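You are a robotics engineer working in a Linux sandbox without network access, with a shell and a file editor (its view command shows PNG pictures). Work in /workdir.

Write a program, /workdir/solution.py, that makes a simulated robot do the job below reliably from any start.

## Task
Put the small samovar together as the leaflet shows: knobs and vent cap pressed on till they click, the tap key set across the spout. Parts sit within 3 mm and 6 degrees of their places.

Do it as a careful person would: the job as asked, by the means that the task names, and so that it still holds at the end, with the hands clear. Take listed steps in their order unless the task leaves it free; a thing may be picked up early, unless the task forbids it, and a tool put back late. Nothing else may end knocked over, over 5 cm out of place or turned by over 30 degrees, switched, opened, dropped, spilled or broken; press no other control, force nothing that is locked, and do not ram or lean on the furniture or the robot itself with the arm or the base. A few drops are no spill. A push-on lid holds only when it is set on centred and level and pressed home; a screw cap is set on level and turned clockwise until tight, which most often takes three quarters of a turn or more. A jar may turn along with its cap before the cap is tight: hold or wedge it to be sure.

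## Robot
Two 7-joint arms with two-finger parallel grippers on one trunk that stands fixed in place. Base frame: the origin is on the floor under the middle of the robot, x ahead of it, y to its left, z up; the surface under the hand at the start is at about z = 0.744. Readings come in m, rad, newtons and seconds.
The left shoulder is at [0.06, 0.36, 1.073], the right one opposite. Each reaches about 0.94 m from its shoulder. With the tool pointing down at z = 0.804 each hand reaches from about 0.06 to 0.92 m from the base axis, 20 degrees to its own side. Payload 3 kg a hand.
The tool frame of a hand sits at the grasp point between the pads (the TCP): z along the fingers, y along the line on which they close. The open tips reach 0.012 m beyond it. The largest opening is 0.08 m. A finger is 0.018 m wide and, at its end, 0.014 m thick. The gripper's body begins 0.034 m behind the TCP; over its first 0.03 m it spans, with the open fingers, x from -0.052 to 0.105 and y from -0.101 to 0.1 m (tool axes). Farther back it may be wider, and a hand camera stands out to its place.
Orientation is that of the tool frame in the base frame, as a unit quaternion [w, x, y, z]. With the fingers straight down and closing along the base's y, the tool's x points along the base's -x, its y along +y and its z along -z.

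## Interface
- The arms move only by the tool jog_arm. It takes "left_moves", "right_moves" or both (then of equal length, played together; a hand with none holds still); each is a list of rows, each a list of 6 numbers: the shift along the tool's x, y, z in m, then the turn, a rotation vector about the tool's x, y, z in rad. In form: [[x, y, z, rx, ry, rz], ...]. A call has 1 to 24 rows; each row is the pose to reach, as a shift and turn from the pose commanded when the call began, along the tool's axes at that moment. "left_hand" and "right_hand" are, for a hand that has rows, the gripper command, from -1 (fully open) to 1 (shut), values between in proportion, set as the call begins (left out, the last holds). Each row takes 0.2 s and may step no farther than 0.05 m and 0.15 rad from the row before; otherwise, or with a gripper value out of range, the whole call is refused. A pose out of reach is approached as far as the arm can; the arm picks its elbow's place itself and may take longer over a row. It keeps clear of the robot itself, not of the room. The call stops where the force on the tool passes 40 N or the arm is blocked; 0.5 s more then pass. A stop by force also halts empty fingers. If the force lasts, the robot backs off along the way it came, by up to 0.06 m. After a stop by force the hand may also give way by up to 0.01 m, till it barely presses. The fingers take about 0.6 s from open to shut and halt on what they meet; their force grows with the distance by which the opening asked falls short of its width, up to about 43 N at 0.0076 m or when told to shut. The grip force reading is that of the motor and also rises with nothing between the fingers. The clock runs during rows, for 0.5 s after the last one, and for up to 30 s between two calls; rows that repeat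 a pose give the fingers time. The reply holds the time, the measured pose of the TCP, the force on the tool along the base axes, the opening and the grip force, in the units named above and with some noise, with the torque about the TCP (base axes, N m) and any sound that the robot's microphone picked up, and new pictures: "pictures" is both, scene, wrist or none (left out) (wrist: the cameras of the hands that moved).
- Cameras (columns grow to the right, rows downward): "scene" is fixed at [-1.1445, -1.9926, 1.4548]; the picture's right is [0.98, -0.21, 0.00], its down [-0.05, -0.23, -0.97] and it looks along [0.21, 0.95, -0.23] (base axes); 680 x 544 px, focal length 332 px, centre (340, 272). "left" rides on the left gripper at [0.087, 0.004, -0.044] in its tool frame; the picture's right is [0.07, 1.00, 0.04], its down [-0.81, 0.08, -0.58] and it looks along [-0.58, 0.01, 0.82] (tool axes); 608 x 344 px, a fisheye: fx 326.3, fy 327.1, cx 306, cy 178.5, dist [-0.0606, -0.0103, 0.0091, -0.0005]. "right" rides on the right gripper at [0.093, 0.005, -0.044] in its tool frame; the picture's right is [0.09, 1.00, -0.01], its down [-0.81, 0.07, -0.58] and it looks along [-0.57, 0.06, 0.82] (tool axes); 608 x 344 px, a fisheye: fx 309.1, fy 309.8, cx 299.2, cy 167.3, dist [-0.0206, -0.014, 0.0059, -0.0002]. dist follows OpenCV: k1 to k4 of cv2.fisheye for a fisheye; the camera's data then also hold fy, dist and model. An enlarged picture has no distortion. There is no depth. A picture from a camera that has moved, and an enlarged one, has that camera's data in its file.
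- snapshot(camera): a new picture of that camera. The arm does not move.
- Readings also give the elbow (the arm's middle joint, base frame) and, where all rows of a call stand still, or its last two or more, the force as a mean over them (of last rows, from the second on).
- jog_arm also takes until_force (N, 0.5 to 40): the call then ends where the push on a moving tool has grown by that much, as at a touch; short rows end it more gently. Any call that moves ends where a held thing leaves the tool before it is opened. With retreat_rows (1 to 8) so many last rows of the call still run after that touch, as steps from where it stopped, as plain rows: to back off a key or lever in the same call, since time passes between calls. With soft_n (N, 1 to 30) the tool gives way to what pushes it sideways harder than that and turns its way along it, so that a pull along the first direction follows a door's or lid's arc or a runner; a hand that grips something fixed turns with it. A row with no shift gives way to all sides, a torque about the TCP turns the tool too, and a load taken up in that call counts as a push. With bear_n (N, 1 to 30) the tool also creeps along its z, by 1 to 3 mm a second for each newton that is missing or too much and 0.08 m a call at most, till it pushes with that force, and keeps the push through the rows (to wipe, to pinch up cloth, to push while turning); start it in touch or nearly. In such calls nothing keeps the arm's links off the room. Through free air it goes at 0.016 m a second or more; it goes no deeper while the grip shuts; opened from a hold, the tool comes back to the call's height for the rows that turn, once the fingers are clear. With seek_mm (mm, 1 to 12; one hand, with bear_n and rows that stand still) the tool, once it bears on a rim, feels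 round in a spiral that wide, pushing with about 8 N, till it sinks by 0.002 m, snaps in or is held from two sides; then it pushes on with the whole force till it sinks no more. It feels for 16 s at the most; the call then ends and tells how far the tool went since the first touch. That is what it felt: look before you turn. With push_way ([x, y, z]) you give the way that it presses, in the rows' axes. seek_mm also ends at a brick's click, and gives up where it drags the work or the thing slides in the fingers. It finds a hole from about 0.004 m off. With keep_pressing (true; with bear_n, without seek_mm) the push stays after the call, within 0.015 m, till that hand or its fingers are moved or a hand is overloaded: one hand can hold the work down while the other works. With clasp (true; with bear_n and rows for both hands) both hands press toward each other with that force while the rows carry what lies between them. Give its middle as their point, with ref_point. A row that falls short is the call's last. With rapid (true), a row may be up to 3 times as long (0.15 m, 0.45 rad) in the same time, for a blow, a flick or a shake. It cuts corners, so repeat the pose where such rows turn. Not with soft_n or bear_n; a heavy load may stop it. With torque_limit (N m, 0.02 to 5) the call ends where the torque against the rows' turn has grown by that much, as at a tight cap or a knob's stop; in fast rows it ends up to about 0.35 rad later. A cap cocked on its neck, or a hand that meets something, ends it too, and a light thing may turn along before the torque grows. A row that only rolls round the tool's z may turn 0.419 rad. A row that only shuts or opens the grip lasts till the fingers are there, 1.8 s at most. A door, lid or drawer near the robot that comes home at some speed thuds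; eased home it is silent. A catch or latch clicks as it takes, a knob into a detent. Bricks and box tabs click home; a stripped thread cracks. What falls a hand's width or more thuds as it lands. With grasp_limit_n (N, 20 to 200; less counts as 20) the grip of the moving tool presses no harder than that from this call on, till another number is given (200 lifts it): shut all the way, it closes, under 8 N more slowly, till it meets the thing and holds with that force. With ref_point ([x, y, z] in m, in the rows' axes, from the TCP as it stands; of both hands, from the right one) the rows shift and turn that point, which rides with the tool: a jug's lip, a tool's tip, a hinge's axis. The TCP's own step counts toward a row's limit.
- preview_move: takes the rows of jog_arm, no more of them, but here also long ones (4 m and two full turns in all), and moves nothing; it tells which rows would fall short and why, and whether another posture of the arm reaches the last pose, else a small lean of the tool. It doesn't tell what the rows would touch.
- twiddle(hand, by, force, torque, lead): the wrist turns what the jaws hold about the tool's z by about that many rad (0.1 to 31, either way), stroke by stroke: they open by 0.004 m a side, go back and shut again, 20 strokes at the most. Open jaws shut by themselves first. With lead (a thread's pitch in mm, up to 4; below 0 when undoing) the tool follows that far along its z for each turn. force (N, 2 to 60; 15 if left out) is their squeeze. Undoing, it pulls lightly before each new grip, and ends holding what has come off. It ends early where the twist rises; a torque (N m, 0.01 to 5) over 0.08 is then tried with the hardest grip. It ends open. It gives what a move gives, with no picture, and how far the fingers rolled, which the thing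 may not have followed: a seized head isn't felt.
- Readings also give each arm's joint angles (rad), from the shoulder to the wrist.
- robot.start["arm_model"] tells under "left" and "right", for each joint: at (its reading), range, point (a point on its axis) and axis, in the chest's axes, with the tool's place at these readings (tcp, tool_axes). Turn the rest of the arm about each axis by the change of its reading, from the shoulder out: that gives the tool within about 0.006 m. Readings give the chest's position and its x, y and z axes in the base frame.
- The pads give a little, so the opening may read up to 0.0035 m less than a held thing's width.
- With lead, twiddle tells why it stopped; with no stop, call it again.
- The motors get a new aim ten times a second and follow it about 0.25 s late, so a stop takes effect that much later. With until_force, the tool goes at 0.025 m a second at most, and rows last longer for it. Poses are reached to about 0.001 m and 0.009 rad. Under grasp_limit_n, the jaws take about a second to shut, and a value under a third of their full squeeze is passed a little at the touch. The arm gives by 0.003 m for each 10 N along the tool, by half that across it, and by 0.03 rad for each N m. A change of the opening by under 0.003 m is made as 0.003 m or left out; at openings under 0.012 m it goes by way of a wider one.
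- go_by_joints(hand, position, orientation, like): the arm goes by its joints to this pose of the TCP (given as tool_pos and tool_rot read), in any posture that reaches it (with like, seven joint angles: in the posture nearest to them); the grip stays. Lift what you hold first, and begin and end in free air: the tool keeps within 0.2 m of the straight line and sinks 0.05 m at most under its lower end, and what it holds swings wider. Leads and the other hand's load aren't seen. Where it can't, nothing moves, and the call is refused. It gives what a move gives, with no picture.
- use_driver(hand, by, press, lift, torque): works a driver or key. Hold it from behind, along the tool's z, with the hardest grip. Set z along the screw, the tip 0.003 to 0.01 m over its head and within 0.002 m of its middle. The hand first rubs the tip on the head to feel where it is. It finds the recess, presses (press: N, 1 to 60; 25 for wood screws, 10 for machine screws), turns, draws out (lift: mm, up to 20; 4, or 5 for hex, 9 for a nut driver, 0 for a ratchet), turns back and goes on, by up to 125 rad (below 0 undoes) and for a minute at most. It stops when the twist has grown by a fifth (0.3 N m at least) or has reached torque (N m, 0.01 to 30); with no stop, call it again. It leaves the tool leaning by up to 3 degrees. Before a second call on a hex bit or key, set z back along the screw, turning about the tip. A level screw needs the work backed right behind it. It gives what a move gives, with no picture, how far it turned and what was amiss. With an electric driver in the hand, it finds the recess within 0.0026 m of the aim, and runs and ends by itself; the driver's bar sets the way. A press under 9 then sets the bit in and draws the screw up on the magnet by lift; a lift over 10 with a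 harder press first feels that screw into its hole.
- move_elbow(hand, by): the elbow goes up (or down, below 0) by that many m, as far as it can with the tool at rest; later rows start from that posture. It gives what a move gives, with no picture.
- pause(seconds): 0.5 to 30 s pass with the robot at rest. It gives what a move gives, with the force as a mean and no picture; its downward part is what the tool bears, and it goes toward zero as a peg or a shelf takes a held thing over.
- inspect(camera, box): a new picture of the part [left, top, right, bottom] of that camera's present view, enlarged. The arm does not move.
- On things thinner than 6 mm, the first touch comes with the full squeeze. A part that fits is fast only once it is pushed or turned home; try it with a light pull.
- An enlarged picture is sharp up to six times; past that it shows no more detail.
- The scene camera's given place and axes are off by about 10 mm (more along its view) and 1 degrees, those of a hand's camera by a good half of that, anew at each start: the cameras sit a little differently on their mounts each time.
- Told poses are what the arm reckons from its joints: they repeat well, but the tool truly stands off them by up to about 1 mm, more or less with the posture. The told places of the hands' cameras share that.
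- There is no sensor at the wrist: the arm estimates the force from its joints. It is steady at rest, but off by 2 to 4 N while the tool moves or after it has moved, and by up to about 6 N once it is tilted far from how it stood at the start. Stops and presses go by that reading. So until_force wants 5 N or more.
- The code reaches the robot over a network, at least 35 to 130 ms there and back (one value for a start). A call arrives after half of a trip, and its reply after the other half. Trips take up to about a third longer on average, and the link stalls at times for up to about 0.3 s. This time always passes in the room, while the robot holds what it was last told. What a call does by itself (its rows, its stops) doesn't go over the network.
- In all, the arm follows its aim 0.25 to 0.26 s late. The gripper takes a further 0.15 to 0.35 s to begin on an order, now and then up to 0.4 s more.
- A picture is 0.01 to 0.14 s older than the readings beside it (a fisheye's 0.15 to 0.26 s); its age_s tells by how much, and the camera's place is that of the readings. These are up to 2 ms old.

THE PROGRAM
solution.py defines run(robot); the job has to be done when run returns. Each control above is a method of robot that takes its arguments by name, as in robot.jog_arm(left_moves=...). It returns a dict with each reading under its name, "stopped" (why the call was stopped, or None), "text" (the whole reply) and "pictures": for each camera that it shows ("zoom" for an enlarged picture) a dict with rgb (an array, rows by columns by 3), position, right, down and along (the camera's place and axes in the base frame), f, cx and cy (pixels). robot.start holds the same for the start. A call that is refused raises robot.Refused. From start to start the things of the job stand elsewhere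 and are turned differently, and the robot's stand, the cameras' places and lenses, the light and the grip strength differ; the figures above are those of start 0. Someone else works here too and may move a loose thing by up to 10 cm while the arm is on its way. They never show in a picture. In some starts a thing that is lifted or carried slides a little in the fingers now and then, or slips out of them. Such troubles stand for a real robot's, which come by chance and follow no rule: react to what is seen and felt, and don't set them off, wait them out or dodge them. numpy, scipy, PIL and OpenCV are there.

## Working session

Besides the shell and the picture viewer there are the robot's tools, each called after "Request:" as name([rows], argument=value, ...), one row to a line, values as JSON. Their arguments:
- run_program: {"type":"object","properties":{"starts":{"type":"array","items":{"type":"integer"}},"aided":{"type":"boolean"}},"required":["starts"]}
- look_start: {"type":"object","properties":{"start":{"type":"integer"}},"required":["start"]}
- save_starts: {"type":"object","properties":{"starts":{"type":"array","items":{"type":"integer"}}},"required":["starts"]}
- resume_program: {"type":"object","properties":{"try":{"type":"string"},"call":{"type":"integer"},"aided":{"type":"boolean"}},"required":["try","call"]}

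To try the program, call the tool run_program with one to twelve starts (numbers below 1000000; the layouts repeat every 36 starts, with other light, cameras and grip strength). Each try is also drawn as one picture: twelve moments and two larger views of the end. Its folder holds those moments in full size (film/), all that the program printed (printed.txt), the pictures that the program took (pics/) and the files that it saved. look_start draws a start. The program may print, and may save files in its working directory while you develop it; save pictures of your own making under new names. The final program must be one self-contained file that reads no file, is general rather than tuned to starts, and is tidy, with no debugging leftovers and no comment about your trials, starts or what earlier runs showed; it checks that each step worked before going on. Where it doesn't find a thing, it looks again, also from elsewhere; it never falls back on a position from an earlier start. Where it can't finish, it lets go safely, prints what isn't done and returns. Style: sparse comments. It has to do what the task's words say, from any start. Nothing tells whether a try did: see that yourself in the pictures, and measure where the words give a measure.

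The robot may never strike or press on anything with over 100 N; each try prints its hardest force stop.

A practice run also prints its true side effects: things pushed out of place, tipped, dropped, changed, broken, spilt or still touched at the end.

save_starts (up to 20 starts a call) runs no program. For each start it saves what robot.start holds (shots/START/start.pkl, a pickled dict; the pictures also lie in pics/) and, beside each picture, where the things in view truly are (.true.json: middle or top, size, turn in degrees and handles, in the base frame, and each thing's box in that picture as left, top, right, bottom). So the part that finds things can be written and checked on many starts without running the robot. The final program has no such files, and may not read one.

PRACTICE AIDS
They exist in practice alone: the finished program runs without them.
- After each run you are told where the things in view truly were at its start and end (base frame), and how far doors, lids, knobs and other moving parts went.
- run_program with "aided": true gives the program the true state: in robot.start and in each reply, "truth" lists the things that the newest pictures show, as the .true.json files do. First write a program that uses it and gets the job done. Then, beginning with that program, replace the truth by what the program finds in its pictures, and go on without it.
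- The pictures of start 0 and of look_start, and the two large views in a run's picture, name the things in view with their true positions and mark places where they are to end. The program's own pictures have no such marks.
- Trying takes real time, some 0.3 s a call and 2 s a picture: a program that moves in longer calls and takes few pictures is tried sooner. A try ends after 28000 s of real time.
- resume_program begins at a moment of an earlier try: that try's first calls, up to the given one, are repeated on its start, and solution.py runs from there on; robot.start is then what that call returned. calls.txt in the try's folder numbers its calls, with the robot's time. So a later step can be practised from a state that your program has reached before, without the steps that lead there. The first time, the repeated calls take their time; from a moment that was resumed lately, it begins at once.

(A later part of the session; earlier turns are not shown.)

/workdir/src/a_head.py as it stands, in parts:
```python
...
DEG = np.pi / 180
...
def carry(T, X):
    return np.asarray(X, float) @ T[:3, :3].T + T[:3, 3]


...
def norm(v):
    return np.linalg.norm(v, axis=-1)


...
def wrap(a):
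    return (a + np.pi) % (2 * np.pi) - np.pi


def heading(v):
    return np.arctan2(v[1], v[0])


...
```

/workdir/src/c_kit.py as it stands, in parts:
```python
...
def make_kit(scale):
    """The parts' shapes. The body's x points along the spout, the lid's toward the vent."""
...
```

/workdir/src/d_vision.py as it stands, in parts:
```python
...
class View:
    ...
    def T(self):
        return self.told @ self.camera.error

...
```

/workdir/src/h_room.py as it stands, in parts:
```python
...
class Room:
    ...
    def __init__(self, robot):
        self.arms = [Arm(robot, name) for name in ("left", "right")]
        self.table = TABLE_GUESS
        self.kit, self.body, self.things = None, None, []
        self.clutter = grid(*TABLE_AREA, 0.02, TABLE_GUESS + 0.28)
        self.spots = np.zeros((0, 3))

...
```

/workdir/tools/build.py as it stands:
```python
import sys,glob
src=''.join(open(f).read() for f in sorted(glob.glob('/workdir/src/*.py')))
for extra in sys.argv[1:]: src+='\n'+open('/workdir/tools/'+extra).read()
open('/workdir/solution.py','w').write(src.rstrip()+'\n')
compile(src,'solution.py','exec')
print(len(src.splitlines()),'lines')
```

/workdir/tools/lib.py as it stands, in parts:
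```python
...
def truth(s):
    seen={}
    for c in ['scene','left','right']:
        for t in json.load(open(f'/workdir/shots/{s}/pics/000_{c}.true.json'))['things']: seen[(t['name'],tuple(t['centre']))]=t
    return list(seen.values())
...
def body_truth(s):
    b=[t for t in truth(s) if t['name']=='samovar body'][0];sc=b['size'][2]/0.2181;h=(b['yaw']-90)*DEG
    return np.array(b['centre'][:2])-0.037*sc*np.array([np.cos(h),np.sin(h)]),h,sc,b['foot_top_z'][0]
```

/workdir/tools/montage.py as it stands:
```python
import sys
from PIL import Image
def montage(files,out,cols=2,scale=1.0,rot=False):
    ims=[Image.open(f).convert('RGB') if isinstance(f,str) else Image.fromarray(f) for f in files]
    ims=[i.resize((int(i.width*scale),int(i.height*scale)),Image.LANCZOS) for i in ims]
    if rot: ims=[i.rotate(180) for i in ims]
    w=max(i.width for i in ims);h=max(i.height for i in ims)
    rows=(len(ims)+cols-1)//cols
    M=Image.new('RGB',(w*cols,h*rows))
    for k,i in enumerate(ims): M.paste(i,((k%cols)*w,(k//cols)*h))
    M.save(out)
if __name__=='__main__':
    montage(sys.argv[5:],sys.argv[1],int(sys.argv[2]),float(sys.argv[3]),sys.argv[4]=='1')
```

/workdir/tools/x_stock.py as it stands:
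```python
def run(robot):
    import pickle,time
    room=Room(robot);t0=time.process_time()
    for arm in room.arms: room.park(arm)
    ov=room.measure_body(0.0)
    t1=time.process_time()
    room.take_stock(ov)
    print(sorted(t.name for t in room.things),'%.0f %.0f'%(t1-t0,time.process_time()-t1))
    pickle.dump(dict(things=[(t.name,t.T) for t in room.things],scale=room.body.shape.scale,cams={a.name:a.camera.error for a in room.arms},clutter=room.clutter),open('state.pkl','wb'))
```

Request:
run_program(starts=[0,3,6], aided=true)

```text
start 0: the program crashed; ended at 0 s after 0 calls; force stops 0; side effects: none; picture: runs/009_start0/film.png
truly, at the start (base frame, m): trefoil tap key middle [0.796, -0.496, 0.771], turned -53.0 degrees; charcoal basket middle [0.571, -0.002, 0.774], turned -59.0 degrees; samovar lid ring middle [0.765, -0.013, 0.758], turned 3.0 degrees; chimney damper middle [0.543, -0.197, 0.756], turned 40.0 degrees; pierced crown middle [0.612, -0.411, 0.774], turned -124.0 degrees; black lid knob middle [0.547, -0.253, 0.752], turned -168.0 degrees; black lid knob middle [0.789, -0.421, 0.752], turned 161.0 degrees; copper vent cap middle [0.498, -0.344, 0.751], turned 36.0 degrees; samovar body middle [0.732, -0.232, 0.85], turned -115.0 degrees; small samovar leaflet middle [0.997, -0.013, 0.873], turned -96.0 degrees
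truly, at the end (base frame, m): trefoil tap key middle [0.796, -0.496, 0.771], turned -53.0 degrees; charcoal basket middle [0.571, -0.002, 0.774], turned -59.0 degrees; samovar lid ring middle [0.765, -0.013, 0.758], turned 3.0 degrees; chimney damper middle [0.543, -0.197, 0.756], turned 40.0 degrees; pierced crown middle [0.612, -0.411, 0.774], turned -124.0 degrees; black lid knob middle [0.547, -0.253, 0.752], turned -168.0 degrees; black lid knob middle [0.789, -0.421, 0.752], turned 161.0 degrees; copper vent cap middle [0.498, -0.344, 0.751], turned 36.0 degrees; samovar body middle [0.732, -0.232, 0.85], turned -115.0 degrees; small samovar leaflet middle [0.997, -0.013, 0.873], turned -96.0 degrees
Traceback (most recent call last):
  File "solution.py", line 1098, in run
    for arm in room.arms: room.park(arm)
                          ~~~~~~~~~^^^^^
  File "solution.py", line 947, in park
    if not self.go(arm, arm.home):
           ~~~~~~~^^^^^^^^^^^^^^^
  File "solution.py", line 938, in go
    found = self.route(arm, arm.goal, arm.q, goal, opening, self.obstacles(arm.load), load, margin)
                                                            ~~~~~~~~~~~~~~^^^^^^^^^^
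  File "solution.py", line 907, in obstacles
    return Obstacles(np.concatenate(points), self.table)
  File "solution.py", line 832, in __init__
    self.points, self.table, self.tree = points, table, cKDTree(points)
                                                        ~~~~~~~^^^^^^^^
  File "scipy/spatial/_ckdtree.pyx", line 556, in scipy.spatial._ckdtree.cKDTree.__init__
ValueError: data must be of shape (n, m), where there are n points of dimension m

start 3: the program crashed; ended at 0 s after 0 calls; force stops 0; side effects: none; picture: runs/009_start3/film.png
truly, at the start (base frame, m): trefoil tap key middle [0.653, -0.3, 0.773], turned 12.0 degrees; charcoal basket middle [0.462, -0.051, 0.777], turned -36.0 degrees; samovar lid ring middle [0.694, 0.275, 0.759], turned 162.0 degrees; chimney damper middle [0.883, -0.102, 0.757], turned 6.0 degrees; pierced crown middle [0.609, 0.199, 0.777], turned 89.0 degrees; black lid knob middle [0.703, -0.322, 0.753], turned 104.0 degrees; black lid knob middle [0.596, 0.319, 0.753], turned 40.0 degrees; copper vent cap middle [0.495, 0.3, 0.752], turned 137.0 degrees; samovar body middle [0.656, -0.127, 0.859], turned -49.0 degrees
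truly, at the end (base frame, m): trefoil tap key middle [0.653, -0.3, 0.773], turned 12.0 degrees; charcoal basket middle [0.462, -0.051, 0.777], turned -36.0 degrees; samovar lid ring middle [0.694, 0.275, 0.759], turned 162.0 degrees; chimney damper middle [0.883, -0.102, 0.757], turned 6.0 degrees; pierced crown middle [0.609, 0.199, 0.777], turned 89.0 degrees; black lid knob middle [0.703, -0.322, 0.753], turned 104.0 degrees; black lid knob middle [0.596, 0.319, 0.753], turned 40.0 degrees; copper vent cap middle [0.495, 0.3, 0.752], turned 137.0 degrees; samovar body middle [0.656, -0.127, 0.859], turned -49.0 degrees
Traceback (most recent call last):
  File "solution.py", line 1098, in run
    for arm in room.arms: room.park(arm)
                          ~~~~~~~~~^^^^^
  File "solution.py", line 947, in park
    if not self.go(arm, arm.home):
           ~~~~~~~^^^^^^^^^^^^^^^
  File "solution.py", line 938, in go
    found = self.route(arm, arm.goal, arm.q, goal, opening, self.obstacles(arm.load), load, margin)
                                                            ~~~~~~~~~~~~~~^^^^^^^^^^
  File "solution.py", line 907, in obstacles
    return Obstacles(np.concatenate(points), self.table)
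  File "solution.py", line 832, in __init__
    self.points, self.table, self.tree = points, table, cKDTree(points)
                                                        ~~~~~~~^^^^^^^^
  File "scipy/spatial/_ckdtree.pyx", line 556, in scipy.spatial._ckdtree.cKDTree.__init__
ValueError: data must be of shape (n, m), where there are n points of dimension m

start 6: the program crashed; ended at 0 s after 0 calls; force stops 0; side effects: none; picture: runs/009_start6/film.png
truly, at the start (base frame, m): trefoil tap key middle [0.852, -0.205, 0.757], turned 148.0 degrees; charcoal basket middle [0.63, -0.357, 0.761], turned 179.0 degrees; samovar lid ring middle [0.714, 0.077, 0.745], turned -9.0 degrees; chimney damper middle [0.448, -0.145, 0.743], turned 48.0 degrees; pierced crown middle [0.578, 0.007, 0.761], turned -33.0 degrees; black lid knob middle [0.528, -0.062, 0.739], turned -133.0 degrees; black lid knob middle [0.532, 0.087, 0.739], turned -60.0 degrees; samovar body middle [0.682, -0.212, 0.838], turned -99.0 degrees
truly, at the end (base frame, m): trefoil tap key middle [0.852, -0.205, 0.757], turned 148.0 degrees; charcoal basket middle [0.63, -0.357, 0.761], turned 179.0 degrees; samovar lid ring middle [0.714, 0.077, 0.745], turned -9.0 degrees; chimney damper middle [0.448, -0.145, 0.743], turned 48.0 degrees; pierced crown middle [0.578, 0.007, 0.761], turned -33.0 degrees; black lid knob middle [0.528, -0.062, 0.739], turned -133.0 degrees; black lid knob middle [0.532, 0.087, 0.739], turned -60.0 degrees; samovar body middle [0.682, -0.212, 0.838], turned -99.0 degrees
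Traceback (most recent call last):
  File "solution.py", line 1098, in run
    for arm in room.arms: room.park(arm)
                          ~~~~~~~~~^^^^^
  File "solution.py", line 947, in park
    if not self.go(arm, arm.home):
           ~~~~~~~^^^^^^^^^^^^^^^
  File "solution.py", line 938, in go
    found = self.route(arm, arm.goal, arm.q, goal, opening, self.obstacles(arm.load), load, margin)
                                                            ~~~~~~~~~~~~~~^^^^^^^^^^
  File "solution.py", line 907, in obstacles
    return Obstacles(np.concatenate(points), self.table)
  File "solution.py", line 832, in __init__
    self.points, self.table, self.tree = points, table, cKDTree(points)
                                                        ~~~~~~~^^^^^^^^
  File "scipy/spatial/_ckdtree.pyx", line 556, in scipy.spatial._ckdtree.cKDTree.__init__
ValueError: data must be of shape (n, m), where there are n points of dimension m
```

```bash
cd /workdir && sed -i 's/self.clutter = grid(\*TABLE_AREA, 0.02, TABLE_GUESS + 0.28)/self.clutter = grid(*TABLE_AREA, 0.02, TABLE_GUESS + 0.28).reshape(-1, 3)/' src/h_room.py && python tools/build.py x_stock.py; cat > tools/e_stock.py <<'E'
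from lib import *
NAME={'trefoil tap key':'key','charcoal basket':'basket','samovar lid ring':'lid','chimney damper':'damper','pierced crown':'crown','black lid knob':'knob','copper vent cap':'cap'}
for d in sorted(glob.glob(f'../runs/{sys.argv[1]}_start*'),key=lambda d:int(d.split('start')[1])):
    s=int(d.split('start')[1])
    if not os.path.exists(d+'/state.pkl'):print(s,'none');continue
    st=pickle.load(open(d+'/state.pkl','rb'));kit=make_kit(st['scale']);xy,h,sc,tz=body_truth(s%36);T=st['things'][0][1]
    out=[]
    for t in truth(s%36):
        if t['name'] in NAME:
            n=NAME[t['name']];c=[(norm(carry(P,kit[n].middle)[:2]-t['centre'][:2]),P) for m,P in st['things'] if m==n]
            if not c:out.append(n+':MISSING');continue
            e,P=min(c,key=lambda c:c[0]);o='%s:%.1f'%(n,e*1000)
            if n=='knob':o+='/%.0f'%(wrap(heading(P[:3,2])-t['yaw']*DEG)/DEG)
            if n=='lid':o+='/%.0f'%(wrap(heading(P[:3,0])-(t['yaw']-90)*DEG)/DEG)
            if n=='key':o+='/%.0f'%(wrap(2*(heading(P[:3,1])-t['yaw']*DEG))/2/DEG)
            out.append(o)
    print(s,'dz %.1f scale %.4f/%.4f yaw %.1f'%((T[2,3]-tz)*1000,st['scale'],sc,wrap(heading(T[:3,0])-h)/DEG),[np.round(c[:3,3]*1000,1).tolist() for c in st['cams'].values()],' '.join(out))
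E
```

```text
1103 lines
```

Request:
run_program(starts=[0], aided=true)

```text
start 0: the program ran to its end; ended at 203 s after 103 calls; force stops 0; side effects: none; picture: runs/010_start0/film.png
truly, at the start (base frame, m): trefoil tap key middle [0.796, -0.496, 0.771], turned -53.0 degrees; charcoal basket middle [0.571, -0.002, 0.774], turned -59.0 degrees; samovar lid ring middle [0.765, -0.013, 0.758], turned 3.0 degrees; chimney damper middle [0.543, -0.197, 0.756], turned 40.0 degrees; pierced crown middle [0.612, -0.411, 0.774], turned -124.0 degrees; black lid knob middle [0.547, -0.253, 0.752], turned -168.0 degrees; black lid knob middle [0.789, -0.421, 0.752], turned 161.0 degrees; copper vent cap middle [0.498, -0.344, 0.751], turned 36.0 degrees; samovar body middle [0.732, -0.232, 0.85], turned -115.0 degrees; small samovar leaflet middle [0.997, -0.013, 0.873], turned -96.0 degrees
truly, at the end (base frame, m): trefoil tap key middle [0.796, -0.496, 0.771], turned -53.0 degrees; charcoal basket middle [0.571, -0.002, 0.774], turned -59.0 degrees; samovar lid ring middle [0.765, -0.013, 0.758], turned 3.0 degrees; chimney damper middle [0.543, -0.197, 0.756], turned 40.0 degrees; pierced crown middle [0.612, -0.411, 0.774], turned -124.0 degrees; black lid knob middle [0.547, -0.253, 0.752], turned -168.0 degrees; black lid knob middle [0.789, -0.421, 0.752], turned 161.0 degrees; copper vent cap middle [0.498, -0.344, 0.751], turned 36.0 degrees; samovar body middle [0.732, -0.232, 0.85], turned -115.0 degrees
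['basket', 'body', 'cap', 'cap', 'crown', 'damper', 'knob', 'knob', 'lid'] 7 41
```

```bash
cd /workdir/tools && python e_stock.py 010; python montage.py ../view/m1.png 7 0.36 1 $(ls ../runs/010_start0/pics/*zoom*.png)
```

```text
0 dz 0.1 scale 0.9759/0.9766 yaw 0.0 [[-3.9, 5.2, 8.0], [0.8, 1.8, 19.3]] key:MISSING basket:0.7 lid:0.2/0 damper:0.2 crown:0.7 knob:0.4/-0 knob:0.5/0 cap:0.3
```

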